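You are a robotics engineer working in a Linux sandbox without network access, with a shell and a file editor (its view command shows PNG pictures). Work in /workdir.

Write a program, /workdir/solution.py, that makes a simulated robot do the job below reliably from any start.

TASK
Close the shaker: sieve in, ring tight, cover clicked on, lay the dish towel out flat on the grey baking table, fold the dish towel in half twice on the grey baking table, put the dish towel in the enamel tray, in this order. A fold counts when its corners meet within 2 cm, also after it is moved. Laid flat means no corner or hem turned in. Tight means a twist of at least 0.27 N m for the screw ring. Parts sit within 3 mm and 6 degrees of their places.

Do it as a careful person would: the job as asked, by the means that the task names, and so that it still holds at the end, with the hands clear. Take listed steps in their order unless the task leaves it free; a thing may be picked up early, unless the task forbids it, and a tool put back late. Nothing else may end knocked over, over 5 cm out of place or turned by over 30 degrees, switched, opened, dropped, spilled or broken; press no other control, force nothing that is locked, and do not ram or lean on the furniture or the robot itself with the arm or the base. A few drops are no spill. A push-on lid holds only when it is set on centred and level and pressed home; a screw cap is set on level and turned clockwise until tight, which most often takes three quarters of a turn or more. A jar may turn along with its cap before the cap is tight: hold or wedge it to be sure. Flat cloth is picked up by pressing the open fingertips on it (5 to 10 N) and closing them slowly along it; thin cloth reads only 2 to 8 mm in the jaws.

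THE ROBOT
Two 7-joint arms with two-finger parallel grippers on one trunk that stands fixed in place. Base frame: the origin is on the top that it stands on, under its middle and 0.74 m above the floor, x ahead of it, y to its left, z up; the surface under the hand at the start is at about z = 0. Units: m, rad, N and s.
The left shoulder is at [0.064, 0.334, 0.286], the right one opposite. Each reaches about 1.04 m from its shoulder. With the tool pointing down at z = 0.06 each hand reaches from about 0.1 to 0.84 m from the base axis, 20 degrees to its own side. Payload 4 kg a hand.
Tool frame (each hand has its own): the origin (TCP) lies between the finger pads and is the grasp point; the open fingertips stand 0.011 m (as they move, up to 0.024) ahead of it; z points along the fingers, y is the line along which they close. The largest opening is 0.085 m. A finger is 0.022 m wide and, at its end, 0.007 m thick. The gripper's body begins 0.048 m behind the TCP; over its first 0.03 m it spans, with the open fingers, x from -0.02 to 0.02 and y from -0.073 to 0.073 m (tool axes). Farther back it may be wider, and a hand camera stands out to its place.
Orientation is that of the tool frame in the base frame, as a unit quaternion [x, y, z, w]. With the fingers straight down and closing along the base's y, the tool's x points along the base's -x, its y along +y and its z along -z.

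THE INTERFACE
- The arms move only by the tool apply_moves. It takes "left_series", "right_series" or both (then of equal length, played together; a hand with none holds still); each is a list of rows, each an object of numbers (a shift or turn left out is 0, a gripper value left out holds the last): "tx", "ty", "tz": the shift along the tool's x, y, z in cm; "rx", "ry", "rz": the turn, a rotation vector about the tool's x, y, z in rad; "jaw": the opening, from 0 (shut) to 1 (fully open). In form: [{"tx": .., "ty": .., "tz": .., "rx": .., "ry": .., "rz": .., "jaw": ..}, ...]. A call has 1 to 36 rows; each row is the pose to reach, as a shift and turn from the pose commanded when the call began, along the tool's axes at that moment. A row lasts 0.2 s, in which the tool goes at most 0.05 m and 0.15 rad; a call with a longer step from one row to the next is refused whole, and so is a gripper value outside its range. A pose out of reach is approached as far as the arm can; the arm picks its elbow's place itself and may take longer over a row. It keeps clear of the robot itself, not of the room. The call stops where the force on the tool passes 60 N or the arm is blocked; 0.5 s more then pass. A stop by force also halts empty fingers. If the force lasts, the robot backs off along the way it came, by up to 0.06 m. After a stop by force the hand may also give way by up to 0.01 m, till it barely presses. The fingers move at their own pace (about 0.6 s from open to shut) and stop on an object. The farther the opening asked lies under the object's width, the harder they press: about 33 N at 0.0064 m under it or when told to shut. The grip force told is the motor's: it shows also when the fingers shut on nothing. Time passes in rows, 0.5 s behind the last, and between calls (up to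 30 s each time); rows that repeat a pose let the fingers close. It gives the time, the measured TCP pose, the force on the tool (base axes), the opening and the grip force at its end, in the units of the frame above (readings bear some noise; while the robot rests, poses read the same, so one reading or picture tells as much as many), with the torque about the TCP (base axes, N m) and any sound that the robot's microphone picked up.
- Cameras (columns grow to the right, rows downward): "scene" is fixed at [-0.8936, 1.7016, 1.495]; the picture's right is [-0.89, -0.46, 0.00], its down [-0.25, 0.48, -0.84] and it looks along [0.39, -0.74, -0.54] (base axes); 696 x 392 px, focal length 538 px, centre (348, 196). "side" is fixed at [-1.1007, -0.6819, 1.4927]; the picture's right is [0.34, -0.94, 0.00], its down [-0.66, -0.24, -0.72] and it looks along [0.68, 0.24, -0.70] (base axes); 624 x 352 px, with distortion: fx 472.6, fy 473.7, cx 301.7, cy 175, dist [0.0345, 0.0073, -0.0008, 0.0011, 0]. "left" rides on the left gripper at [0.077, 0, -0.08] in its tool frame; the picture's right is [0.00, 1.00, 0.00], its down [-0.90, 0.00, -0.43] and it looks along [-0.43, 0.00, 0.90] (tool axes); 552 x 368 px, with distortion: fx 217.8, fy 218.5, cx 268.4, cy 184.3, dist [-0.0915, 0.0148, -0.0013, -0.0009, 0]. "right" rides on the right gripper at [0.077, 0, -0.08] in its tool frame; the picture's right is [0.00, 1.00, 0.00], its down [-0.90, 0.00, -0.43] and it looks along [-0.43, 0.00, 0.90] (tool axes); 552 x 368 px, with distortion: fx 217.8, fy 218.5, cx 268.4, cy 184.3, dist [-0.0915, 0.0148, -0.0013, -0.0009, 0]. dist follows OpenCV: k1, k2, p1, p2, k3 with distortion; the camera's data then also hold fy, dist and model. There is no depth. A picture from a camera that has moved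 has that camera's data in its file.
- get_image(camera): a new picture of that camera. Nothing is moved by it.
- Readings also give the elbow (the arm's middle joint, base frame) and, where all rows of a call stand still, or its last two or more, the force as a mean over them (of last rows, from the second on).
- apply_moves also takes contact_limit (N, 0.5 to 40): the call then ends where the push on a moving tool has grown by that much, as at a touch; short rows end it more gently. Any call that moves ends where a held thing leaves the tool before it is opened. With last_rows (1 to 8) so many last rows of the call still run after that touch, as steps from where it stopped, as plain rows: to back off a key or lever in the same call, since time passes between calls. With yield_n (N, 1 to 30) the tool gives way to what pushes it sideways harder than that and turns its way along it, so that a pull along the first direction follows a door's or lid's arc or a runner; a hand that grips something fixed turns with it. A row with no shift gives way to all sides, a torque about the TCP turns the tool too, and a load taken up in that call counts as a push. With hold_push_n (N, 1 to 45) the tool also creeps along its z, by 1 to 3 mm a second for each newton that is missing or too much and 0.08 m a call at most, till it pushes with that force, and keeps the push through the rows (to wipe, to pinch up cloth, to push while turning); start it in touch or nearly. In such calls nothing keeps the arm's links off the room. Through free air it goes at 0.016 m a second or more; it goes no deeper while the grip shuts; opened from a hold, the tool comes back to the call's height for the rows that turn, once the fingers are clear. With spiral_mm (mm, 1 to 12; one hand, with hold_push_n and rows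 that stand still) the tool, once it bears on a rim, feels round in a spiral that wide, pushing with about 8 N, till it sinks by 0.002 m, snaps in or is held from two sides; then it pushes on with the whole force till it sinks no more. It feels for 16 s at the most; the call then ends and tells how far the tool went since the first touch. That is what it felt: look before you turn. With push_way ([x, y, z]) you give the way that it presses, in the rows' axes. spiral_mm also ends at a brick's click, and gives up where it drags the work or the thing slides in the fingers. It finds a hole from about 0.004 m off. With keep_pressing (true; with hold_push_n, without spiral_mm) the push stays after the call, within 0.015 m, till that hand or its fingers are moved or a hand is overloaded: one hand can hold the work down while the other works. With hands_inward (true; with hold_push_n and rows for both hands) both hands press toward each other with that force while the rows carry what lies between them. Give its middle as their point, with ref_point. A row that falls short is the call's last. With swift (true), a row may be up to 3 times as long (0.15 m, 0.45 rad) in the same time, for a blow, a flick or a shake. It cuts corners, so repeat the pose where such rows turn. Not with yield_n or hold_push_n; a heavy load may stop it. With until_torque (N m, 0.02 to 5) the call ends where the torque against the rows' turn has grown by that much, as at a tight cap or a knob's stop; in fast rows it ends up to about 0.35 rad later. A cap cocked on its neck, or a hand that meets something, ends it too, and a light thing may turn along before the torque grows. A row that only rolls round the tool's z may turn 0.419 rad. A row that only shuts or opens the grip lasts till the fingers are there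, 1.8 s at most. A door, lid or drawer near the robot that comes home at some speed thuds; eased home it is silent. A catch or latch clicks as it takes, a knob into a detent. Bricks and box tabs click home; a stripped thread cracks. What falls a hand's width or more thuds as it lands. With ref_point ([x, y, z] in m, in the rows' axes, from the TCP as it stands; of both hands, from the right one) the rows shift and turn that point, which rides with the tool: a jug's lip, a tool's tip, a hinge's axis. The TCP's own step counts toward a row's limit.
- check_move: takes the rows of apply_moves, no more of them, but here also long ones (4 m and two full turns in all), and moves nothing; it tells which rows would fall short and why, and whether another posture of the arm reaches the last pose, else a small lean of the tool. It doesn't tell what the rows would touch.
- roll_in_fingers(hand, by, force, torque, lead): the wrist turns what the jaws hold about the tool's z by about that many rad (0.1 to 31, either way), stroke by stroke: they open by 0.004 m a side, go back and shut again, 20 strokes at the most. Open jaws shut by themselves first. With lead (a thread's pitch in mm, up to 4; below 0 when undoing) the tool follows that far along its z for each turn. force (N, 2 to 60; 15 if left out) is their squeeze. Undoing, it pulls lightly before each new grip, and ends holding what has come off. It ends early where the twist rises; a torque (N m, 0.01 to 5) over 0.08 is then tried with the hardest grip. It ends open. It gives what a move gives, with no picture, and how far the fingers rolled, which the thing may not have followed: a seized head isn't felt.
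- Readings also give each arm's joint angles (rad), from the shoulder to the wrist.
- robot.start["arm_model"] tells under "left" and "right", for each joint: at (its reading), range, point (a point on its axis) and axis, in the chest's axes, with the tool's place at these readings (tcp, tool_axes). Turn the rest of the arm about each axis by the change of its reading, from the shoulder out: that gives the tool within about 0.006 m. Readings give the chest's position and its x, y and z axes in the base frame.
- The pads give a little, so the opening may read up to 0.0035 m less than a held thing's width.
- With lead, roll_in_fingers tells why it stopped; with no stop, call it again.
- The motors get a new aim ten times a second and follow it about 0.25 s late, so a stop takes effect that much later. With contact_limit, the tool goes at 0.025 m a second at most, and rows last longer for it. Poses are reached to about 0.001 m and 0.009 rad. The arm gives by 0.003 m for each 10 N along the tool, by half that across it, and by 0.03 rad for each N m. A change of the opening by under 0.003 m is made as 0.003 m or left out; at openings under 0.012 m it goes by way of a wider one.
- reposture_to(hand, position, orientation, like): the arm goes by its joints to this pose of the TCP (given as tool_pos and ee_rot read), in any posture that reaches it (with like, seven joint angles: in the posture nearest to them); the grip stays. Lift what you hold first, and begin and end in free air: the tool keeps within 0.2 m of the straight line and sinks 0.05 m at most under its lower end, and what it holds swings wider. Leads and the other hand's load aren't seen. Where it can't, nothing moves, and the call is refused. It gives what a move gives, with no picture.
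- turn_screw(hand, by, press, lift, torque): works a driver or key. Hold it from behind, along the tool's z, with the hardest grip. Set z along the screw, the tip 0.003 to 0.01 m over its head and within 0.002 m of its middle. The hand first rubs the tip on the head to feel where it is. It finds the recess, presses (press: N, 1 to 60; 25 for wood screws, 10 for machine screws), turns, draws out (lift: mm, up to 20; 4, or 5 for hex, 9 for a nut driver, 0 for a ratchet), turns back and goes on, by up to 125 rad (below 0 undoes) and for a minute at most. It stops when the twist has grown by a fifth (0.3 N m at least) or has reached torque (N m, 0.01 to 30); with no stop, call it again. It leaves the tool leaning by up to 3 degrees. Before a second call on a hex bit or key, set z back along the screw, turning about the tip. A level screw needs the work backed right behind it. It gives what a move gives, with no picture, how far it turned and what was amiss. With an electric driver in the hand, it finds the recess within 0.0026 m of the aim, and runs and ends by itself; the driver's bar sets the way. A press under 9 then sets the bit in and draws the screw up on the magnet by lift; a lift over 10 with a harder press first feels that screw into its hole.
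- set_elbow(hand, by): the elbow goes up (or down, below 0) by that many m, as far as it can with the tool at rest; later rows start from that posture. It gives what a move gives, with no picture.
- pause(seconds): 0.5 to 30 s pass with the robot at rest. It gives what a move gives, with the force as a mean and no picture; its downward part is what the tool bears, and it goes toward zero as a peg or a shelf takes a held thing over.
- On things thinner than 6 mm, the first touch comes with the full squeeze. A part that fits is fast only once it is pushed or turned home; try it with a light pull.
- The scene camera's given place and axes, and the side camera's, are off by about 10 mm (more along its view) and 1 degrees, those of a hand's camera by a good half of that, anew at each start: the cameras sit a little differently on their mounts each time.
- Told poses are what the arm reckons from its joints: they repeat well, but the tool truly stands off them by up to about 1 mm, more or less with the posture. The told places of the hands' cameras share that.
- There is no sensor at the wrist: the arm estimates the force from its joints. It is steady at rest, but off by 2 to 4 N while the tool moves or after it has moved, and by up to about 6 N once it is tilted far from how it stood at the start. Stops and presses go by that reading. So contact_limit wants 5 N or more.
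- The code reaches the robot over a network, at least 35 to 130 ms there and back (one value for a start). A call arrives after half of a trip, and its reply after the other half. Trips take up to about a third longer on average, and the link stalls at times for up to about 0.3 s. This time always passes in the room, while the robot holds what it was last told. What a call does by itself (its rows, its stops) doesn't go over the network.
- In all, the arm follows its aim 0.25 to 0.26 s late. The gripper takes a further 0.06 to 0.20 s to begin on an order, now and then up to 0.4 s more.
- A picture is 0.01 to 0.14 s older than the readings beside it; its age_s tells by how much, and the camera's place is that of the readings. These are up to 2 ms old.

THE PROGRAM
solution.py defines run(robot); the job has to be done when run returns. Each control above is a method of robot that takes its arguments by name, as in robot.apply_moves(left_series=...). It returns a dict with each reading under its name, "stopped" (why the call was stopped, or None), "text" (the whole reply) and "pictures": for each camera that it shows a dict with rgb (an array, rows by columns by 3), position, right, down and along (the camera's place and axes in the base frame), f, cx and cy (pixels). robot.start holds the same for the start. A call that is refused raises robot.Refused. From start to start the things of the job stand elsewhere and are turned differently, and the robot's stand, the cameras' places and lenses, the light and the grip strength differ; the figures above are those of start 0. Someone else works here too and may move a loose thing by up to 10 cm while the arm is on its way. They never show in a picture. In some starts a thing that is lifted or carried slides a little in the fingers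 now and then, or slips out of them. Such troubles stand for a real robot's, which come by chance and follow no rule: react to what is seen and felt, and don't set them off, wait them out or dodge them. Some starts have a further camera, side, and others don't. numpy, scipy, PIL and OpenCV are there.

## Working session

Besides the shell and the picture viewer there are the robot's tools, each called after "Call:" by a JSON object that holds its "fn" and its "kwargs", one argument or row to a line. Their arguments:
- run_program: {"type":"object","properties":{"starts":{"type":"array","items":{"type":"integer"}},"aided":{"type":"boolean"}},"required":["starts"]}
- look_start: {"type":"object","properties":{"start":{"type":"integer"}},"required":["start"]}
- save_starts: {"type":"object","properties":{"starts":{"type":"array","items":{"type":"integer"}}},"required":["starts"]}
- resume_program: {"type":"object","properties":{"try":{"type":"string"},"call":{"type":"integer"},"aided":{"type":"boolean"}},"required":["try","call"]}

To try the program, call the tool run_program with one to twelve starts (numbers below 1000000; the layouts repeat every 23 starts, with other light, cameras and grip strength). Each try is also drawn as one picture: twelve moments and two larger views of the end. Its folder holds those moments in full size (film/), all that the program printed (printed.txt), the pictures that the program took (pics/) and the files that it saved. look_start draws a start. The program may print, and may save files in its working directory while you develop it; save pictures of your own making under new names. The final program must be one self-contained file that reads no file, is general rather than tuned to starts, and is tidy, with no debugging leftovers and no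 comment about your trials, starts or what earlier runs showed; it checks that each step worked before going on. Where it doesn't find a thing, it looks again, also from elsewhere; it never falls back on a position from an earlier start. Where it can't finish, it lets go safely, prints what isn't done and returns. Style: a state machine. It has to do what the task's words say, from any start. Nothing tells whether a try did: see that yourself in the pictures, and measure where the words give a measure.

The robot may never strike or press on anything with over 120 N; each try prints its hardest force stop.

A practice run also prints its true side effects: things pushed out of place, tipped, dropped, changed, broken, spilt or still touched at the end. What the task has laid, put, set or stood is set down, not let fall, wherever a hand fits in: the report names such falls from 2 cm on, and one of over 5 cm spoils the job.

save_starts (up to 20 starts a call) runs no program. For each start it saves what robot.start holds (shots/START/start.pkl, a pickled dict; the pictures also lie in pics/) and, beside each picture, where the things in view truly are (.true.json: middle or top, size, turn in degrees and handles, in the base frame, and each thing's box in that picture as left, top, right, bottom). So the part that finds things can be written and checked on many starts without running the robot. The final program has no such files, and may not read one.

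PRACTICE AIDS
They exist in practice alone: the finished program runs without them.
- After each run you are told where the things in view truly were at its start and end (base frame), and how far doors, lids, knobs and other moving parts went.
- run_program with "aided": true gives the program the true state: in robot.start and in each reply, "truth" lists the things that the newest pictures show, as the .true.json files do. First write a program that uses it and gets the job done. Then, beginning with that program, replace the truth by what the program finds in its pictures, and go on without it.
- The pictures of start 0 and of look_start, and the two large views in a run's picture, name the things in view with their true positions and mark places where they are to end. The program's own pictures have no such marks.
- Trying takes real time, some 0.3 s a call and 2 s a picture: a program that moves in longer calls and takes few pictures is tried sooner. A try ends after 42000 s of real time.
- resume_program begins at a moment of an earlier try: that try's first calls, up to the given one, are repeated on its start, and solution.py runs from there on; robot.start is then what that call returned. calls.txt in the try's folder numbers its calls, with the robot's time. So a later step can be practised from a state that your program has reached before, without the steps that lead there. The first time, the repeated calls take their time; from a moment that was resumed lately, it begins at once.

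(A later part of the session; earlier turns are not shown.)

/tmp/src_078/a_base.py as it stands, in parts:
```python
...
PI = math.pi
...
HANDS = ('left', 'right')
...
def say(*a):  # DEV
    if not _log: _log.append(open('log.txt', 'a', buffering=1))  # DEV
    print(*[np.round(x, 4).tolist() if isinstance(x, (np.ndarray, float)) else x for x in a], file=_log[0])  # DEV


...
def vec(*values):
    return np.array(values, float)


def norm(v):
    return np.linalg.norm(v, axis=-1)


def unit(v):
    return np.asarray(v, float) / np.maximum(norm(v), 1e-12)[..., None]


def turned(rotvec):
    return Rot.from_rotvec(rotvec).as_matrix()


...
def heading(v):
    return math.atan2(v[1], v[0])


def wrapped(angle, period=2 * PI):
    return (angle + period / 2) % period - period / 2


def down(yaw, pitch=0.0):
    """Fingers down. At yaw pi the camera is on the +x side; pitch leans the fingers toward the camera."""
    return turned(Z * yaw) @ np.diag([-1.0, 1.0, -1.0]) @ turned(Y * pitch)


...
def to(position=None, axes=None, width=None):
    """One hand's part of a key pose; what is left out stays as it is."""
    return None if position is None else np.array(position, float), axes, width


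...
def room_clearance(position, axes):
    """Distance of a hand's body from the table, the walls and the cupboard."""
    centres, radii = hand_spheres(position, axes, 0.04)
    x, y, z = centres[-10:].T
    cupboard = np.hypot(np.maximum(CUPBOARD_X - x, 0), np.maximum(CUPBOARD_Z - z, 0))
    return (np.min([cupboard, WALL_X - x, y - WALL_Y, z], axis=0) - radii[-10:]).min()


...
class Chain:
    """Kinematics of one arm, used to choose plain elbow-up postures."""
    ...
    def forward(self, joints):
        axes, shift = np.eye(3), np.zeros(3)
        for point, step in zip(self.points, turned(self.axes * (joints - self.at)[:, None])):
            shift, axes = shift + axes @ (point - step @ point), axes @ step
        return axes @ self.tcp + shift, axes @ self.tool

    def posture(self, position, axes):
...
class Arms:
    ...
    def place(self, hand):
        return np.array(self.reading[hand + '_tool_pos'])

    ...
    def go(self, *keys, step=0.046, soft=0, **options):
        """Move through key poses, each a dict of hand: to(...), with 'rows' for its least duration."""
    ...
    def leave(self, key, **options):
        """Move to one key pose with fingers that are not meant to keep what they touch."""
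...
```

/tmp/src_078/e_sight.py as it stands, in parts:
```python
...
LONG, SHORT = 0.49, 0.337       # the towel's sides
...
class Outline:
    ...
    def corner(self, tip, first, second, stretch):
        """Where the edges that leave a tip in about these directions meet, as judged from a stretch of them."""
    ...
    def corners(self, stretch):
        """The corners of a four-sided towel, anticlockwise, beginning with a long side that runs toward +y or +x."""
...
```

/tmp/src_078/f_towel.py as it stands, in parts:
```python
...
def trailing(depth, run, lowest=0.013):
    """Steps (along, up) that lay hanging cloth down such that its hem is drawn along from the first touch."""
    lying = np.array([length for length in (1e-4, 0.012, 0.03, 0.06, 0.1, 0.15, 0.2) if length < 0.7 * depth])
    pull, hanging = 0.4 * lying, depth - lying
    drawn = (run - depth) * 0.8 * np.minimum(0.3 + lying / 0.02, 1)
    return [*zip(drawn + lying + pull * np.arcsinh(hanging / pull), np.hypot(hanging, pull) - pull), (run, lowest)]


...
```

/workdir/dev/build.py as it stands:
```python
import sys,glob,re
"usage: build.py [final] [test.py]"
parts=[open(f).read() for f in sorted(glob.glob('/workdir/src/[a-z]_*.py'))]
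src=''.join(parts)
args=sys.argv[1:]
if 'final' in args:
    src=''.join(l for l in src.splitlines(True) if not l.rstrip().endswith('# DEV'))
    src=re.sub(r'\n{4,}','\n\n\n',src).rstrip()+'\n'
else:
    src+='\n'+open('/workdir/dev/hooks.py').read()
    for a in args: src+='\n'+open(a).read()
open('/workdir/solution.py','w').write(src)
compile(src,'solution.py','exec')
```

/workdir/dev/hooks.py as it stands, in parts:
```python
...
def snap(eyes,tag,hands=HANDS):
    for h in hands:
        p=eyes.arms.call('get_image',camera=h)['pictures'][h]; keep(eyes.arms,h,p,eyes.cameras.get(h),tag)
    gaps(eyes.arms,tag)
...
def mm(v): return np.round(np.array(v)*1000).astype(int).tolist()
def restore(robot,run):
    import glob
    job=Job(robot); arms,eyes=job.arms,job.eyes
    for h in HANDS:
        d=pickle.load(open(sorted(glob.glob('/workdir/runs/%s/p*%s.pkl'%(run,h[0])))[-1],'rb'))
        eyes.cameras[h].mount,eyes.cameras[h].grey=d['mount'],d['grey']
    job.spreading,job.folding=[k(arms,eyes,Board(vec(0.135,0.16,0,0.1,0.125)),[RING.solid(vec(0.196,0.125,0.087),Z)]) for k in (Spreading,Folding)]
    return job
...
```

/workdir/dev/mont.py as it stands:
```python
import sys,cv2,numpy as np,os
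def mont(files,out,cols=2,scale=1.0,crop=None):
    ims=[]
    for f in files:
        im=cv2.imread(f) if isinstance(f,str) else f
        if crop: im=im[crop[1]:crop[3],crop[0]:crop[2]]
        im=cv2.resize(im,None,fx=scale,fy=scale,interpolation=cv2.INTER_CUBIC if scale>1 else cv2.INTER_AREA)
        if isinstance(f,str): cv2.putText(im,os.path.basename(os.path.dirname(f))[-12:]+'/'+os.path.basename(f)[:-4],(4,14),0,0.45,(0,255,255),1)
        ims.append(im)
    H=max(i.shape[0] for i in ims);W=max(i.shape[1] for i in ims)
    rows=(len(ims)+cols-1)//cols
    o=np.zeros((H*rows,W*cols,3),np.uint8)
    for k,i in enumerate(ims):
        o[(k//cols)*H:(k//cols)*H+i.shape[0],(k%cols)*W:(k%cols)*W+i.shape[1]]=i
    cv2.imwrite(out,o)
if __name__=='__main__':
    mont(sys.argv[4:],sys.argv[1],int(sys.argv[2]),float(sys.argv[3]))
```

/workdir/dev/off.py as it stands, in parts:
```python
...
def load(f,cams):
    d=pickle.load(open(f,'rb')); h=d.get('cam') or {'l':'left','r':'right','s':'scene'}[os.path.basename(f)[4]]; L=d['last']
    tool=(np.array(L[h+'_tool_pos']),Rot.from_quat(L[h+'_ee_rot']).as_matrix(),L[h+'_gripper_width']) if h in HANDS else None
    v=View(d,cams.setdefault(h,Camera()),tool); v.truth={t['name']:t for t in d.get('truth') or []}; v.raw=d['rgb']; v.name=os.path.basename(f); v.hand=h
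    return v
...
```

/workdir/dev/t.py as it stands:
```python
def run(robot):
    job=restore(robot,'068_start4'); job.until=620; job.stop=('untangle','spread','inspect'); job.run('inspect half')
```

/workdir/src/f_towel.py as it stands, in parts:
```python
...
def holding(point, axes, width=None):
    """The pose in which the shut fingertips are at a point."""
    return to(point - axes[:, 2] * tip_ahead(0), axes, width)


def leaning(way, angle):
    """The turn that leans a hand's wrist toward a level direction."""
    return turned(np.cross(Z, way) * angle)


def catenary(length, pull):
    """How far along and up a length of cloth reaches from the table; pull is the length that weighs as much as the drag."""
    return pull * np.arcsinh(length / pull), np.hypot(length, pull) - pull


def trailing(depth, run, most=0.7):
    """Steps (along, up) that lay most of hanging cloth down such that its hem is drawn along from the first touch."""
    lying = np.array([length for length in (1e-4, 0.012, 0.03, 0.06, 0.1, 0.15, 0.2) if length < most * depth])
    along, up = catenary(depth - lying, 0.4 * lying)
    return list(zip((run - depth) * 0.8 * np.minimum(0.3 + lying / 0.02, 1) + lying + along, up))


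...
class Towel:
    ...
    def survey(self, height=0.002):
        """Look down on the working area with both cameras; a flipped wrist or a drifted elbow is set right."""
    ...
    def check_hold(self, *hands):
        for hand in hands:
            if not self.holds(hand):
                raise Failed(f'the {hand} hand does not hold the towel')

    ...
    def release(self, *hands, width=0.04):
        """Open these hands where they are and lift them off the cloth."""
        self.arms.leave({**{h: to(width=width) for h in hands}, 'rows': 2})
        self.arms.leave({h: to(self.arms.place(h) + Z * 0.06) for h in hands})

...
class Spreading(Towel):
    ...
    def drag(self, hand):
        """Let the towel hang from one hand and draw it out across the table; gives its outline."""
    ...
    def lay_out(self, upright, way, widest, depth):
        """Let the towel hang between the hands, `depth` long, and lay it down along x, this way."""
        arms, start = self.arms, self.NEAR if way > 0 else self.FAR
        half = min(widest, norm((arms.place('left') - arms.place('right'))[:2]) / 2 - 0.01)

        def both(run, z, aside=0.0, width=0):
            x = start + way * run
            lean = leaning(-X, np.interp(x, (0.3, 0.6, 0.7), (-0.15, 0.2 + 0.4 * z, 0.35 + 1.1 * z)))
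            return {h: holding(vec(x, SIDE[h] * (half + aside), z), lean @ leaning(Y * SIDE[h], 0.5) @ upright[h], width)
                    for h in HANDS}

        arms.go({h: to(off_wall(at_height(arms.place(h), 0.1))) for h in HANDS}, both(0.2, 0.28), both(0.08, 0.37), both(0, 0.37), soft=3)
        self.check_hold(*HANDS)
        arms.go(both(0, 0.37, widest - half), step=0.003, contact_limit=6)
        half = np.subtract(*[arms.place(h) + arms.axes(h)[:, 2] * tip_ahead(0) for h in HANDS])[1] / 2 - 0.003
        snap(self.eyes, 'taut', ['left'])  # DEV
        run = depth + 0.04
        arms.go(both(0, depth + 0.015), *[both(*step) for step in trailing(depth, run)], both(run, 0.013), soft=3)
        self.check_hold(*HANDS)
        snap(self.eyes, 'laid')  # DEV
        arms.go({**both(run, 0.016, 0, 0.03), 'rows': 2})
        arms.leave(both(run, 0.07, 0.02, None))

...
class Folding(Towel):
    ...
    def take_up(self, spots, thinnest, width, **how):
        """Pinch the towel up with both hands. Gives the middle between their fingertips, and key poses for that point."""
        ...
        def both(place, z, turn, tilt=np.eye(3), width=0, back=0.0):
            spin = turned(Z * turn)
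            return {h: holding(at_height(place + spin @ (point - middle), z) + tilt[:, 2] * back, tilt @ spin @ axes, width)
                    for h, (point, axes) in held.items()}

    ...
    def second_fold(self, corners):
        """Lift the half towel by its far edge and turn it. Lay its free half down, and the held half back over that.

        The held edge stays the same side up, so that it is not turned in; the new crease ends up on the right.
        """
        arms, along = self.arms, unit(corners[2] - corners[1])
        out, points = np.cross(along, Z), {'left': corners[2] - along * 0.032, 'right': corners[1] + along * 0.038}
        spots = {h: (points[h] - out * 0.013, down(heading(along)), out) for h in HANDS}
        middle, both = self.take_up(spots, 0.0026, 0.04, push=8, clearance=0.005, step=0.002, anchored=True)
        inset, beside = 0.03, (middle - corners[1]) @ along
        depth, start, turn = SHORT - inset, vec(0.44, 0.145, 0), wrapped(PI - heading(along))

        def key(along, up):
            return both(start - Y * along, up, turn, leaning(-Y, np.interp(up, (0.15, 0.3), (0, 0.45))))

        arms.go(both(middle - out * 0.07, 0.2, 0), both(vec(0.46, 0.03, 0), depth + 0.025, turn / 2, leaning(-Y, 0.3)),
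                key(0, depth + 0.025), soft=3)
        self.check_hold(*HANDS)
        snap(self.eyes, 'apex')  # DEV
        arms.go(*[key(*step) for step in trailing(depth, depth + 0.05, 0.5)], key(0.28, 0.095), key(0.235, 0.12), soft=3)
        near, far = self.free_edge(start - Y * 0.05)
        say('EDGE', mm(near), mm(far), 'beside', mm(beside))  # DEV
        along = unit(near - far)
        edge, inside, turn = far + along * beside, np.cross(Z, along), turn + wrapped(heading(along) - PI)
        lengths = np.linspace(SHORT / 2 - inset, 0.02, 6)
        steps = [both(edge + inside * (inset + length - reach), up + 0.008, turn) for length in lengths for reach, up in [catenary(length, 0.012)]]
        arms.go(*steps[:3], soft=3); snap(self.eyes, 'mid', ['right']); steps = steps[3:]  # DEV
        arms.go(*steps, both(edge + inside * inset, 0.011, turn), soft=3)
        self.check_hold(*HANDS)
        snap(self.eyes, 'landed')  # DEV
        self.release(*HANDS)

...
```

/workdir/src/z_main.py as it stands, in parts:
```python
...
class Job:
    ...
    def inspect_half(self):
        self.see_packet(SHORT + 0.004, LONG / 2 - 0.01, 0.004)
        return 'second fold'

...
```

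```bash
cd /workdir && python3 - <<'E'
p='src/f_towel.py'; s=open(p).read()
i=s.index("        lengths = np.linspace(SHORT / 2 - inset"); j=s.index("        self.check_hold(*HANDS)\n        snap(self.eyes, 'landed')  # DEV\n        self.release(*HANDS)")
s=s[:i]+'''        arms.go(*[both(edge + inside * (inset + up - 0.006), up, turn) for up in (0.13, 0.06)], soft=3); snap(self.eyes, 'mid', ['right'])  # DEV
        arms.go(both(edge + inside * inset, 0.011, turn), soft=3)
'''+s[j:]
s=s.replace("inset, beside = 0.03, ","inset, beside = 0.031, ")
s=s.replace('''def catenary(length, pull):
    """How far along and up a length of cloth reaches from the table; pull is the length that weighs as much as the drag."""
    return pull * np.arcsinh(length / pull), np.hypot(length, pull) - pull


''','')
s=s.replace('''    along, up = catenary(depth - lying, 0.4 * lying)
    return list(zip((run - depth) * 0.8 * np.minimum(0.3 + lying / 0.02, 1) + lying + along, up))
''','''    pull, hanging = 0.4 * lying, depth - lying
    drawn = (run - depth) * 0.8 * np.minimum(0.3 + lying / 0.02, 1)
    return list(zip(drawn + lying + pull * np.arcsinh(hanging / pull), np.hypot(hanging, pull) - pull))
''')
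open(p,'w').write(s)
E
python3 dev/build.py dev/t.py
cat > /tmp/ik.py <<'E'
src=open('/tmp/h.py').read().split("if __name__")[0]; exec(src)
st=pickle.load(open('/workdir/shots/0/start.pkl','rb'))
ch={h:Chain(st,h) for h in HANDS}
print(np.round(trailing(0.306,0.356,0.5),3))
for h,sg in (('left',1),('right',-1)):
    for m,z,t,l in (((0.59,0.02),0.005,0,0),((0.52,0.02),0.2,0,0),((0.46,0.03),0.331,PI/4,0.3),((0.44,0.145),0.331,PI/2,0.45),((0.44,-0.135),0.095,PI/2,0),((0.44,0.07),0.011,PI/2,0)):
        p=vec(*m,z)+turned(Z*t)@vec(0,0.085*sg,0)
        pos,ax,_=holding(p,leaning(-Y,l)@down(PI/2+t)); q=ch[h].posture(pos,ax); e=ch[h].forward(q)
        print(h,np.round(p,3),np.round(q,2),'err',mm(norm(e[0]-pos)),'clear',mm(room_clearance(pos,ax)))
E
python3 /tmp/ik.py
```

```text
[[0.013 0.306]
 [0.071 0.289]
 [0.116 0.264]
 [0.173 0.223]
 [0.234 0.17 ]
 [0.291 0.107]]
left [0.59  0.105 0.005] [ 0.39  0.92 -0.01  1.35  0.01  0.87  1.17] err 0 clear 74
left [0.52  0.105 0.2  ] [ 0.45  0.55 -0.    1.39  0.    1.21  1.12] err 0 clear 149
left [0.4   0.09  0.331] [0.78 0.41 0.   1.24 0.21 1.71 0.01] err 0 clear 40
left [0.355 0.145 0.331] [ 0.84  0.32  0.01  1.42  0.3   1.74 -0.84] err 0 clear 69
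left [ 0.355 -0.135  0.095] [ 1.01  0.74  0.01  1.39 -0.    1.01 -1.  ] err 0 clear 164
left [0.355 0.07  0.011] [ 0.72  0.64  0.01  2.03 -0.01  0.47 -0.71] err 0 clear 80
right [ 0.59  -0.065  0.005] [ 0.47  0.95  0.01  1.27 -0.01  0.92 -2.02] err 0 clear 74
right [ 0.52  -0.065  0.2  ] [ 0.53  0.59  0.01  1.31 -0.01  1.24 -2.09] err 0 clear 149
right [ 0.52  -0.03   0.331] [ 0.41  0.46 -0.    1.15 -0.28  1.41 -1.17] err 0 clear 40
right [0.525 0.145 0.331] [ 0.61  0.65 -0.01  0.88 -0.37  1.35 -0.58] err 0 clear 58
right [ 0.525 -0.135  0.095] [ 0.4   0.65  0.    1.58 -0.    0.91 -0.39] err 0 clear 103
right [0.525 0.07  0.011] [ 0.71  0.99  0.    1.17 -0.    0.99 -0.71] err 0 clear 80
```

Call:
{"fn": "resume_program", "kwargs": {
  "try": "080_start4",
  "call": 286,
  "aided": true
}}

```text
start 4: the program ran to its end; ended at 582 s after 39 calls; force stops 0; side effects: none; picture: runs/081_start4/film.png
truly, at the start (base frame, m): sieve top middle [0.263, 0.23, 0.018], turned -85.0 degrees; screw ring middle [0.047, 0.229, 0.02], turned -90.0 degrees; dust cover middle [0.08, 0.115, 0.019], turned -90.0 degrees; dish towel middle [0.194, -0.237, 0.025], its own corners [[0.267, -0.345, 0.001], [0.157, -0.23, 0.001], [0.082, -0.209, 0.013], [0.257, -0.311, 0.041]], 16% lying open; grey baking table top [0.33, -0.23, 0.0], turned 90.0 degrees; towel tray top [0.133, -0.55, 0.004], turned -100.0 degrees; enamel tray middle [0.133, -0.55, 0.014], turned -100.0 degrees
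truly, at the end (base frame, m): screw ring middle [0.196, 0.125, 0.094], turned 45.0 degrees; dust cover middle [0.196, 0.125, 0.108], turned -121.0 degrees; dish towel middle [0.136, -0.574, 0.009], its own corners [[0.253, -0.531, 0.012], [0.252, -0.551, 0.008], [0.279, -0.52, 0.005], [0.278, -0.542, 0.005]], 27% lying open; grey baking table top [0.33, -0.23, 0.0], turned 90.0 degrees; towel tray top [0.133, -0.55, 0.004], turned -100.0 degrees; enamel tray middle [0.133, -0.55, 0.014], turned -100.0 degrees; shaker can middle [0.196, 0.125, 0.055], turned -103.0 degrees; small drying board middle [0.136, 0.161, 0.006], turned -90.0 degrees
truly, parts that move: pink mailer back wall turns from 90 (shut) to 0 (open) degrees: -0 at the start, -0 to -0 on the way, -0 at the end; pink mailer lid turns from 90 (shut) to 0 (open) degrees: -0 at the start, -0 to -0 on the way, -0 at the end; pink mailer left outer wall turns from 90 (shut) to 0 (open) degrees: 0 at the start, 0 to 0 on the way, 0 at the end; pink mailer right outer wall turns from 90 (shut) to 0 (open) degrees: -0 at the start, -0 to -0 on the way, -0 at the end; pink mailer front wall turns from 90 (shut) to 0 (open) degrees: 0 at the start, 0 to 0 on the way, 0 at the end; pink mailer right wall top turns from 90 (shut) to 0 (open) degrees: 0 at the start, 0 to 0 on the way, 0 at the end; pink mailer right front ear turns from 90 (shut) to 0 (open) degrees: -0 at the start, -0 to -0 on the way, -0 at the end; pink mailer right lid wing turns from 90 (shut) to 0 (open) degrees: 0 at the start, 0 to 0 on the way, 0 at the end
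Done: sieve in, ring tight, cover clicked on, towel laid flat, first fold, second fold, towel in the tray
```

```bash
cd /workdir; cat runs/081*/log.txt | cut -c1-170; ls runs/081*/ | grep png | tr '\n' ' '
```

```text
STATE inspect half call 0 t 517.0
1 apply t=520.6(10) l [0.4895, 0.1793, 0.2797] F[0.5, 1.3, -0.2] w0.0848 g0 r [0.4887, -0.1807, 0.2802] F[-2.1, 0.7, -0.7] w0.0851 g0
2 pic p002l
3 pic p003r
GAPS survey (629 -101 1) (621 -103 1) (277 -98 1) (288 -101 3) 01:8 32:11 03:341 12:344 02:352 13:333 0.52
RECT [[277, -101], [622, -103], [625, 140], [283, 137]] sides [346, 243, 342, 238] bulge 6 skew 6 blunt [6, 2, 2, 3]
STATE second fold call 3 t 520.6
4 apply t=524.6(7) l [0.5513, 0.1442, 0.2795] F[-0.8, 0.2, 0.7] w0.0403 g0
5 apply t=528.0(8) l [0.5995, 0.1087, 0.0856] F[0.0, 0.2, 0.1] w0.0403 g0 r [0.5998, -0.0644, 0.086] F[-1.6, 0.6, 0.4] w0.0397 g0
6 apply t=528.8(2) l [0.6126, 0.1076, 0.0865] F[0.3, 0.5, -0.6] w0.0403 g0 r [0.611, -0.0658, 0.0869] F[-0.9, 0.5, 0.9] w0.0397 g0
7 apply t=529.9(4) l [0.6122, 0.1087, 0.026] F[1.0, 0.3, 0.1] w0.0403 g0 r [0.6105, -0.0641, 0.0253] F[-0.6, 1.6, -0.8] w0.0397 g0
8 apply t=531.7(19) l [0.5967, 0.1053, 0.0254] F[1.6, -1.2, 8.4] w0.0035 g8 r [0.5938, -0.0642, 0.0257] F[-0.1, 1.9, 8.7] w0.0045 g15
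GAPS shut (598 -98 10) (600 -91 1) (284 -101 1) (295 -104 4) 01:11 32:11 03:303 12:316 02:314 13:305 0.47
11 apply t=533.8(24) l [0.5939, 0.1079, 0.0277] F[0.5, -2.0, 0.4] w0.0035 g8 r [0.5916, -0.0651, 0.0276] F[-0.8, 3.3, 0.4] w0.0035 g36
12 apply t=538.5(53) l [0.354, 0.1365, 0.3535] F[1.1, -0.8, -0.3] w0.0032 g7 r [0.5248, 0.1368, 0.3536] F[-3.0, 1.4, 0.3] w0.0035 g35
GAPS apex (559 147 340) (550 153 328) (573 121 17) (557 105 27) 01:16 32:24 03:315 12:313 02:324 13:304 0.08
15 apply t=543.8(53) l [0.3535, -0.0864, 0.1436] F[1.2, -1.2, 0.4] w0.0032 g7 r [0.526, -0.0877, 0.1433] F[-2.9, -0.6, -0.3] w0.0032 g35
16 pic p016l
17 pic p017r
GAPS survey (559 -82 126) (550 -82 112) (556 111 4) (561 96 1) 01:16 32:16 03:217 12:221 02:228 13:210 0.32
EDGE [317, 102, 0] [561, 108, 0] beside 125
18 apply t=546.0(23) l [0.352, 0.0197, 0.0839] F[-0.2, 0.0, 1.2] w0.0032 g7 r [0.5248, 0.0234, 0.0838] F[-2.9, -0.6, 0.6] w0.0032 g35
GAPS mid (558 31 66) (548 31 53) (555 112 4) (561 97 1) 01:16 32:16 03:92 12:94 02:102 13:85 0.28
20 apply t=547.5(15) l [0.3498, 0.0737, 0.0348] F[0.3, -0.1, 0.3] w0.0032 g7 r [0.5233, 0.0789, 0.0347] F[-2.1, 0.0, 0.9] w0.0032 g35
GAPS landed (556 86 18) (547 81 4) (552 119 8) (561 101 1) 01:17 32:21 03:23 12:38 02:34 13:24 0.25
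23 apply t=549.1(14) l [0.3497, 0.0735, 0.0349] F[-1.7, 0.3, 0.2] w0.0403 g0 r [0.5236, 0.0784, 0.035] F[-0.4, 0.3, -0.2] w0.0403 g0
24 apply t=550.1(6) l [0.3498, 0.0733, 0.0947] F[0.3, -0.3, 1.1] w0.0403 g0 r [0.5236, 0.0785, 0.0947] F[-1.8, 0.4, -0.4] w0.0403 g0
STATE find tray call 24 t 550.1
25 apply t=554.7(9) l [0.4899, 0.1792, 0.2791] F[-0.8, 1.0, -0.8] w0.0851 g0 r [0.2019, -0.6317, 0.3105] F[-1.4, 1.1, 0.1] w0.0851 g0
26 pic p026r
TRAY [0.134, -0.551, 0.0] -10 0.7445
STATE inspect quarter call 26 t 554.7
27 apply t=559.3(8) l [0.4902, 0.18, 0.2803] F[-1.1, 1.7, -0.6] w0.0851 g0 r [0.4902, -0.1781, 0.2807] F[-1.7, -0.1, 0.2] w0.0851 g0
28 pic p028l
29 pic p029r
GAPS survey (550 106 17) (541 86 5) (550 124 3) (560 106 1) 01:25 32:20 03:18 12:39 02:22 13:27 0.26
RECT [[326, -66], [579, -45], [559, 104], [322, 99]] sides [253, 150, 237, 165] bulge 13 skew -6 blunt [7, 6, 1, 0]
STATE put away call 29 t 559.3
30 apply t=562.4(6) r [0.3417, -0.0474, 0.0848] F[-1.5, 0.7, 1.2] w0.0653 g0
31 apply t=563.4(4) r [0.3436, -0.0477, 0.0249] F[-1.9, 0.6, 0.1] w0.0653 g0
32 apply t=570.6(78) r [0.3407, -0.0491, 0.0255] F[-3.7, 1.1, 8.4] w0.0040 g12
GAPS shut (525 92 13) (522 74 5) (530 115 6) (541 96 1) 01:19 32:22 03:20 12:41 02:24 13:29 0.24
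34 apply t=577.1(76) r [0.031, -0.5938, 0.0396] F[-0.7, 0.7, 2.1] w0.0035 g11
GAPS towed (252 -531 13) (252 -551 8) (279 -519 5) (278 -542 5) 01:20 32:23 03:29 12:41 02:30 13:27 0.25
36 apply t=578.7(11) r [0.0311, -0.5937, 0.0396] F[-0.7, 0.6, 1.2] w0.0296 g0
37 apply t=579.7(7) r [0.0311, -0.5936, 0.1001] F[-1.4, 1.0, 0.5] w0.0296 g0
STATE inspect tray call 37 t 579.7
38 apply t=581.9(4) r [0.1992, -0.6312, 0.3108] F[-1.0, -0.4, 0.1] w0.0848 g0
39 pic p039r
GAPS survey (253 -531 12) (252 -551 8) (279 -520 5) (278 -542 5) 01:20 32:22 03:28 12:41 02:29 13:27 0.27
TRAY [0.137, -0.551, 0.0] -10 0.6781
RECT [[-4, -618], [225, -691], [284, -520], [41, -457]] sides [240, 181, 250, 168] bulge 2 skew 5 blunt [5, 8, 6, 12]
INSIDE -0.0055 True
TRAY [0.137, -0.551, 0.0] -10 0.6781
film.png p002l.png p003map.png p003r.png p009lshut.png p010rshut.png p013lapex.png p014rapex.png p016l.png p017map.png p017r.png p019rmid.png p021llanded.png p022rlanded.png p026r.png p028l.png p029map.png p029r.png p033rshut.png p035rtowed.png p039map.png p039r.png 
```

```bash
cd /workdir && R=runs/081_start4; python3 dev/mont.py /tmp/m.png 3 0.84 $R/p009lshut.png $R/p010rshut.png $R/p013lapex.png $R/p014rapex.png $R/p016l.png $R/p017r.png $R/p019rmid.png $R/p021llanded.png $R/p022rlanded.png $R/p028l.png $R/p029r.png $R/p039r.png
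```

```text
(no output)
```

View /tmp/m.png

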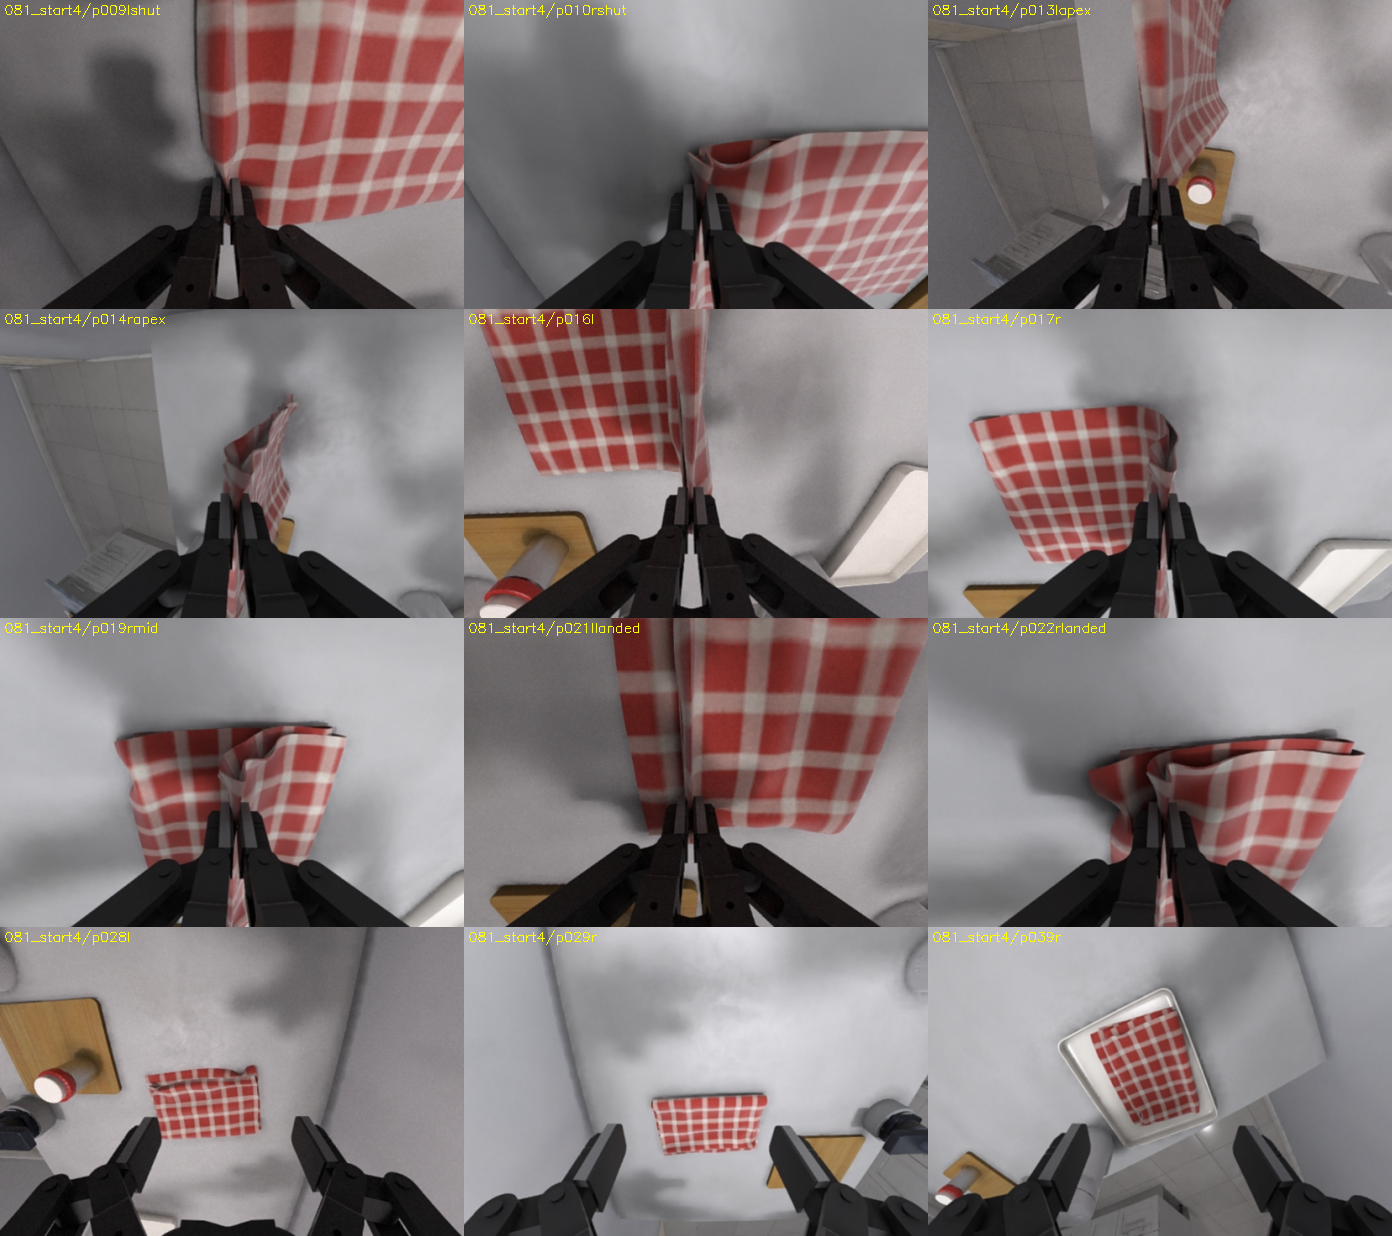

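```bash
cd /workdir && cat > dev/t.py <<'E'
def second(self, corners, drop=0.035, offset=0.0):
    arms, along = self.arms, unit(corners[3] - corners[0])
    out, points = -np.cross(along, Z), {'left': corners[3] - along * 0.032, 'right': corners[0] + along * 0.038}
    spots = {h: (points[h] - out * 0.015, down(heading(along)), out) for h in HANDS}
    middle, both = self.take_up(spots, 0.0026, 0.04, push=8, clearance=0.005, step=0.002, anchored=True)
    inset, beside = 0.033, (middle - corners[0]) @ along
    depth, start, turn = SHORT - inset, vec(0.44, -0.145, 0), wrapped(PI - heading(along))
    def key(along, up):
        return both(start + Y * along, up, turn)
    arms.go(both(middle - out * 0.07, 0.2, 0), both(vec(0.42, -0.03, 0), depth + 0.025, turn / 2), key(0, depth + 0.025), soft=3)
    snap(self.eyes, 'apex', ['right'])
    arms.go(*[key(*step) for step in trailing(depth, depth + 0.05, 0.5)], key(0.28, 0.095), key(0.235, 0.12), soft=3)
    outline = self.outline(*HANDS, centre=start+Y*0.05, reach=(0.18, 0.09), height=0.003)
    near, far = [outline.corner(outline.points[np.argmax(outline.points @ (-Y + way))], -way, Y, (0.02, 0.08)) for way in (-X, X)]
    say('EDGE', mm(near), mm(far), 'beside', mm(beside))
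    along = unit(near - far)
    edge, inside, turn = far + along * beside, -np.cross(Z, along), turn + wrapped(heading(along) - PI)
    arms.go(*[both(edge + inside * (inset + up + offset), up, turn) for up in (0.125, drop)], soft=3); snap(self.eyes, 'mid', ['right'])
    arms.leave({**{h: to(width=0.05) for h in HANDS}, 'rows': 3}); snap(self.eyes, 'open')
    arms.leave({h: to(arms.place(h) + Z * 0.06) for h in HANDS}); snap(self.eyes, 'off')
def run(robot):
    job=restore(robot,'068_start4'); job.inspect_half(); second(job.folding, job.corners, 0.035, -0.004)
    job.folding.survey(0.008)
E
python3 dev/build.py dev/t.py
```

```text
(no output)
```

Call:
{"fn": "resume_program", "kwargs": {
  "try": "080_start4",
  "call": 286,
  "aided": true
}}

```text
start 4: the program crashed; ended at 537 s after 11 calls; force stops 0; side effects: dish towel is still touched; picture: runs/082_start4/film.png
truly, at the start (base frame, m): sieve top middle [0.263, 0.23, 0.018], turned -85.0 degrees; screw ring middle [0.047, 0.229, 0.02], turned -90.0 degrees; dust cover middle [0.08, 0.115, 0.019], turned -90.0 degrees; dish towel middle [0.194, -0.237, 0.025], its own corners [[0.267, -0.345, 0.001], [0.157, -0.23, 0.001], [0.082, -0.209, 0.013], [0.257, -0.311, 0.041]], 16% lying open; grey baking table top [0.33, -0.23, 0.0], turned 90.0 degrees; towel tray top [0.133, -0.55, 0.004], turned -100.0 degrees; enamel tray middle [0.133, -0.55, 0.014], turned -100.0 degrees
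truly, at the end (base frame, m): screw ring middle [0.196, 0.125, 0.094], turned 45.0 degrees; dust cover middle [0.196, 0.125, 0.108], turned -121.0 degrees; dish towel middle [0.435, -0.093, 0.183], its own corners [[0.556, -0.12, 0.015], [0.519, -0.148, 0.016], [0.535, -0.132, 0.318], [0.533, -0.13, 0.354]], 6% lying open; grey baking table top [0.33, -0.23, 0.0], turned 90.0 degrees; towel tray top [0.133, -0.55, 0.004], turned -100.0 degrees; shaker can middle [0.196, 0.125, 0.055], turned -103.0 degrees
truly, parts that move: pink mailer left outer wall turns from 90 (shut) to 0 (open) degrees: 0 at the start, 0 to 0 on the way, 0 at the end; pink mailer left front ear turns from 90 (shut) to 0 (open) degrees: -0 at the start, -0 to -0 on the way, -0 at the end; pink mailer left inner wall turns from 90 (shut) to 0 (open) degrees: 0 at the start, 0 to 0 on the way, 0 at the end; pink mailer front wall turns from 90 (shut) to 0 (open) degrees: 0 at the start, 0 to 0 on the way, 0 at the end; pink mailer back wall turns from 90 (shut) to 0 (open) degrees: -0 at the start, -0 to -0 on the way, -0 at the end
Traceback (most recent call last):
  File "solution.py", line 2026, in run
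    job=restore(robot,'068_start4'); job.inspect_half(); second(job.folding, job.corners, 0.035, -0.004)
                                                         ~~~~~~^^^^^^^^^^^^^^^^^^^^^^^^^^^^^^^^^^^^^^^^^
  File "solution.py", line 2014, in second
    arms.go(both(middle - out * 0.07, 0.2, 0), both(vec(0.42, -0.03, 0), depth + 0.025, turn / 2), key(0, depth + 0.025), soft=3)
    ~~~~~~~^^^^^^^^^^^^^^^^^^^^^^^^^^^^^^^^^^^^^^^^^^^^^^^^^^^^^^^^^^^^^^^^^^^^^^^^^^^^^^^^^^^^^^^^^^^^^^^^^^^^^^^^^^^^^^^^^^^^^^
  File "solution.py", line 227, in go
    raise Failed('a pose was out of reach')
<run_path>.Failed: a pose was out of reach
```

```bash
cd /workdir; cat runs/082*/log.txt | cut -c1-170; R=$(ls -d runs/082*); python3 dev/mont.py /tmp/m.png 3 0.84 $R/p*rshut.png $R/p*rapex.png $R/p*rmid.png $R/p*open.png $R/p*off.png $(ls $R/p*[lr].png | tail -2)
```

```text
1 apply t=520.6(7) l [0.4895, 0.1793, 0.2797] F[0.5, 1.3, -0.2] w0.0848 g0 r [0.4887, -0.1807, 0.2802] F[-2.1, 0.7, -0.7] w0.0851 g0
2 pic p002l
3 pic p003r
GAPS survey (629 -101 1) (621 -103 1) (277 -98 1) (288 -101 3) 01:8 32:11 03:341 12:344 02:352 13:333 0.52
RECT [[276, -101], [622, -103], [623, 139], [283, 137]] sides [346, 242, 340, 238] bulge 5 skew 5 blunt [6, 2, 1, 2]
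4 apply t=524.5(7) l [0.3925, 0.1423, 0.2792] F[-0.2, -0.1, 0.9] w0.0403 g0
5 apply t=528.0(7) l [0.2952, 0.1045, 0.0864] F[0.3, -0.3, -0.2] w0.0403 g0 r [0.291, -0.062, 0.0871] F[-0.9, 0.2, 0.3] w0.0400 g0
6 apply t=529.0(3) l [0.2966, 0.1049, 0.0262] F[0.1, 0.3, 0.5] w0.0403 g0 r [0.2908, -0.0634, 0.0262] F[0.2, 1.5, 1.0] w0.0400 g0
7 apply t=531.0(20) l [0.3144, 0.1032, 0.0251] F[-0.3, -2.2, 6.5] w0.0067 g20 r [0.3108, -0.0607, 0.0257] F[-2.8, 2.8, 9.8] w0.0035 g11
GAPS shut (624 -102 1) (617 -104 1) (311 -93 1) (300 -87 19) 01:7 32:21 03:324 12:306 02:313 13:317 0.46
10 apply t=533.0(21) l [0.3141, 0.104, 0.0318] F[1.1, -2.8, 0.8] w0.0067 g21 r [0.3105, -0.0623, 0.0314] F[-0.7, 3.0, -0.2] w0.0032 g10
11 apply t=536.8(35) l [0.3596, -0.0656, 0.3511] F[0.6, 1.0, -0.8] w0.0061 g19 r [0.5076, -0.1274, 0.3529] F[-1.7, 1.2, -0.1] w0.0032 g10
    | left hand out of reach, approached as far as the arm can: row 16 (row 16: the arm would meet the other arm; short by 0.026 m and 0.122 rad)[ WARN:0@0.035] global loadsave.cpp:275 findDecoder imread_('runs/082_start4/p*rapex.png'): can't open/read file: check file path/integrity
Traceback (most recent call last):
  File "/workdir/dev/mont.py", line 17, in <module>
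    mont(sys.argv[4:],sys.argv[1],int(sys.argv[2]),float(sys.argv[3]))
    ~~~~^^^^^^^^^^^^^^^^^^^^^^^^^^^^^^^^^^^^^^^^^^^^^^^^^^^^^^^^^^^^^^
  File "/workdir/dev/mont.py", line 7, in mont
    im=cv2.resize(im,None,fx=scale,fy=scale,interpolation=cv2.INTER_CUBIC if scale>1 else cv2.INTER_AREA)
cv2.error: OpenCV(4.12.0) /io/opencv/modules/imgproc/src/resize.cpp:4208: error: (-215:Assertion failed) !ssize.empty() in function 'resize'
```

View /tmp/m.png

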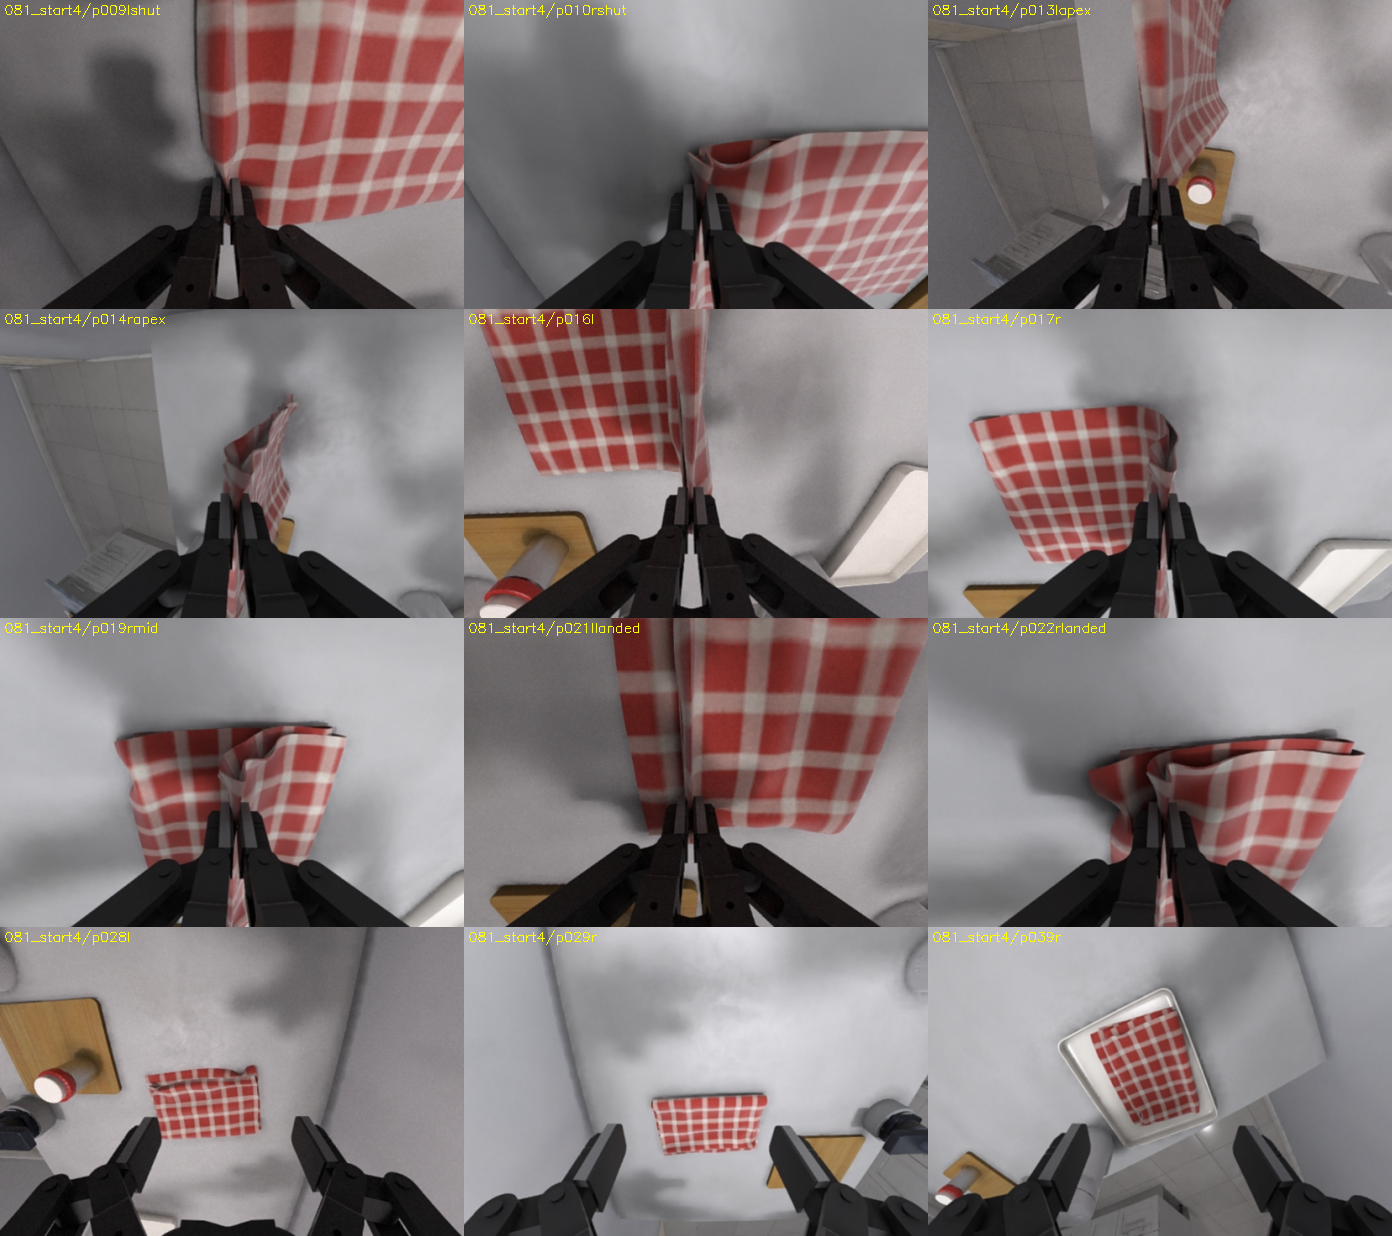

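```bash
cd /workdir && cat > dev/t.py <<'E'
def second(self, corners, drop=0.035, offset=0.0):
    arms, along = self.arms, unit(corners[3] - corners[0])
    out, points = -np.cross(along, Z), {'left': corners[3] - along * 0.032, 'right': corners[0] + along * 0.038}
    spots = {h: (points[h] - out * 0.014, down(heading(along)+PI*(h=='left')), out) for h in HANDS}
    middle, both = self.take_up(spots, 0.0026, 0.04, push=8, clearance=0.005, step=0.002, anchored=True)
    inset, beside = 0.033, (middle - corners[0]) @ along
    depth, start, turn = SHORT - inset, vec(0.30, 0, 0), wrapped(PI/2 - heading(along))
    def key(along, up):
        return both(start + X * along, up, turn)
    arms.go(both(middle - out * 0.07, 0.2, 0), key(0.06, depth + 0.025), key(0, depth + 0.025), soft=3)
    snap(self.eyes, 'apex', ['right'])
    arms.go(*[key(*step) for step in trailing(depth, depth + 0.05, 0.5)], key(0.28, 0.095), key(0.235, 0.12), soft=3)
    outline = self.outline(*HANDS, centre=start+X*0.05, reach=(0.09, 0.18), height=0.003)
    near, far = [outline.corner(outline.points[np.argmax(outline.points @ (-X + way))], -way, X, (0.02, 0.08)) for way in (Y, -Y)]
    say('EDGE', mm(near), mm(far), 'beside', mm(beside))
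    along = unit(near - far)
    edge, inside, turn = far + along * beside, -np.cross(Z, along), turn + wrapped(heading(along) - PI/2)
    arms.go(*[both(edge + inside * (inset + up + offset), up, turn) for up in (0.125, drop)], soft=3); snap(self.eyes, 'mid', ['right'])
    arms.leave({**{h: to(width=0.05) for h in HANDS}, 'rows': 3}); snap(self.eyes, 'open')
    arms.leave({h: to(arms.place(h) + Z * 0.06) for h in HANDS}); snap(self.eyes, 'off')
def run(robot):
    job=restore(robot,'068_start4'); job.inspect_half(); second(job.folding, job.corners, 0.035, -0.004)
    job.folding.survey(0.008)
E
python3 dev/build.py dev/t.py
```

```text
(no output)
```

Call:
{"fn": "resume_program", "kwargs": {
  "try": "080_start4",
  "call": 286,
  "aided": true
}}

```text
start 4: the program crashed; ended at 536 s after 14 calls; force stops 0; side effects: dish towel is still touched; picture: runs/083_start4/film.png
truly, at the start (base frame, m): sieve top middle [0.263, 0.23, 0.018], turned -85.0 degrees; screw ring middle [0.047, 0.229, 0.02], turned -90.0 degrees; dust cover middle [0.08, 0.115, 0.019], turned -90.0 degrees; dish towel middle [0.194, -0.237, 0.025], its own corners [[0.267, -0.345, 0.001], [0.157, -0.23, 0.001], [0.082, -0.209, 0.013], [0.257, -0.311, 0.041]], 16% lying open; grey baking table top [0.33, -0.23, 0.0], turned 90.0 degrees; towel tray top [0.133, -0.55, 0.004], turned -100.0 degrees; enamel tray middle [0.133, -0.55, 0.014], turned -100.0 degrees
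truly, at the end (base frame, m): screw ring middle [0.195, 0.125, 0.094], turned 45.0 degrees; dish towel middle [0.472, 0.001, 0.035], its own corners [[0.332, -0.117, 0.005], [0.325, -0.093, 0.024], [0.534, -0.111, 0.11], [0.543, -0.107, 0.146]], 33% lying open; grey baking table top [0.33, -0.23, 0.0], turned 90.0 degrees; towel tray top [0.133, -0.55, 0.004], turned -100.0 degrees; shaker can middle [0.195, 0.125, 0.055], turned -103.0 degrees; small drying board middle [0.136, 0.161, 0.006], turned -90.0 degrees
truly, parts that move: pink mailer left outer wall turns from 90 (shut) to 0 (open) degrees: 0 at the start, 0 to 0 on the way, 0 at the end; pink mailer left front ear turns from 90 (shut) to 0 (open) degrees: -0 at the start, -0 to -0 on the way, -0 at the end; pink mailer left inner wall turns from 90 (shut) to 0 (open) degrees: 0 at the start, 0 to 0 on the way, 0 at the end; pink mailer front wall turns from 90 (shut) to 0 (open) degrees: 0 at the start, 0 to 0 on the way, 0 at the end; pink mailer back wall turns from 90 (shut) to 0 (open) degrees: -0 at the start, -0 to -0 on the way, -0 at the end
Traceback (most recent call last):
  File "solution.py", line 2026, in run
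    job=restore(robot,'068_start4'); job.inspect_half(); second(job.folding, job.corners, 0.035, -0.004)
                                                         ~~~~~~^^^^^^^^^^^^^^^^^^^^^^^^^^^^^^^^^^^^^^^^^
  File "solution.py", line 2018, in second
    near, far = [outline.corner(outline.points[np.argmax(outline.points @ (-X + way))], -way, X, (0.02, 0.08)) for way in (Y, -Y)]
                 ~~~~~~~~~~~~~~^^^^^^^^^^^^^^^^^^^^^^^^^^^^^^^^^^^^^^^^^^^^^^^^^^^^^^^^^^^^^^^^^^^^^^^^^^^^^^^
  File "solution.py", line 1153, in corner
    (p, first), (q, second) = (self.line(tip + way * stretch[0], tip + way * stretch[1]) for way in (first, second))
    ^^^^^^^^^^^^^^^^^^^^^^^
  File "solution.py", line 1153, in <genexpr>
    (p, first), (q, second) = (self.line(tip + way * stretch[0], tip + way * stretch[1]) for way in (first, second))
                               ~~~~~~~~~^^^^^^^^^^^^^^^^^^^^^^^^^^^^^^^^^^^^^^^^^^^^^^^^
  File "solution.py", line 1146, in line
    raise Failed("the towel's edge is not in view")
<run_path>.Failed: the towel's edge is not in view
```

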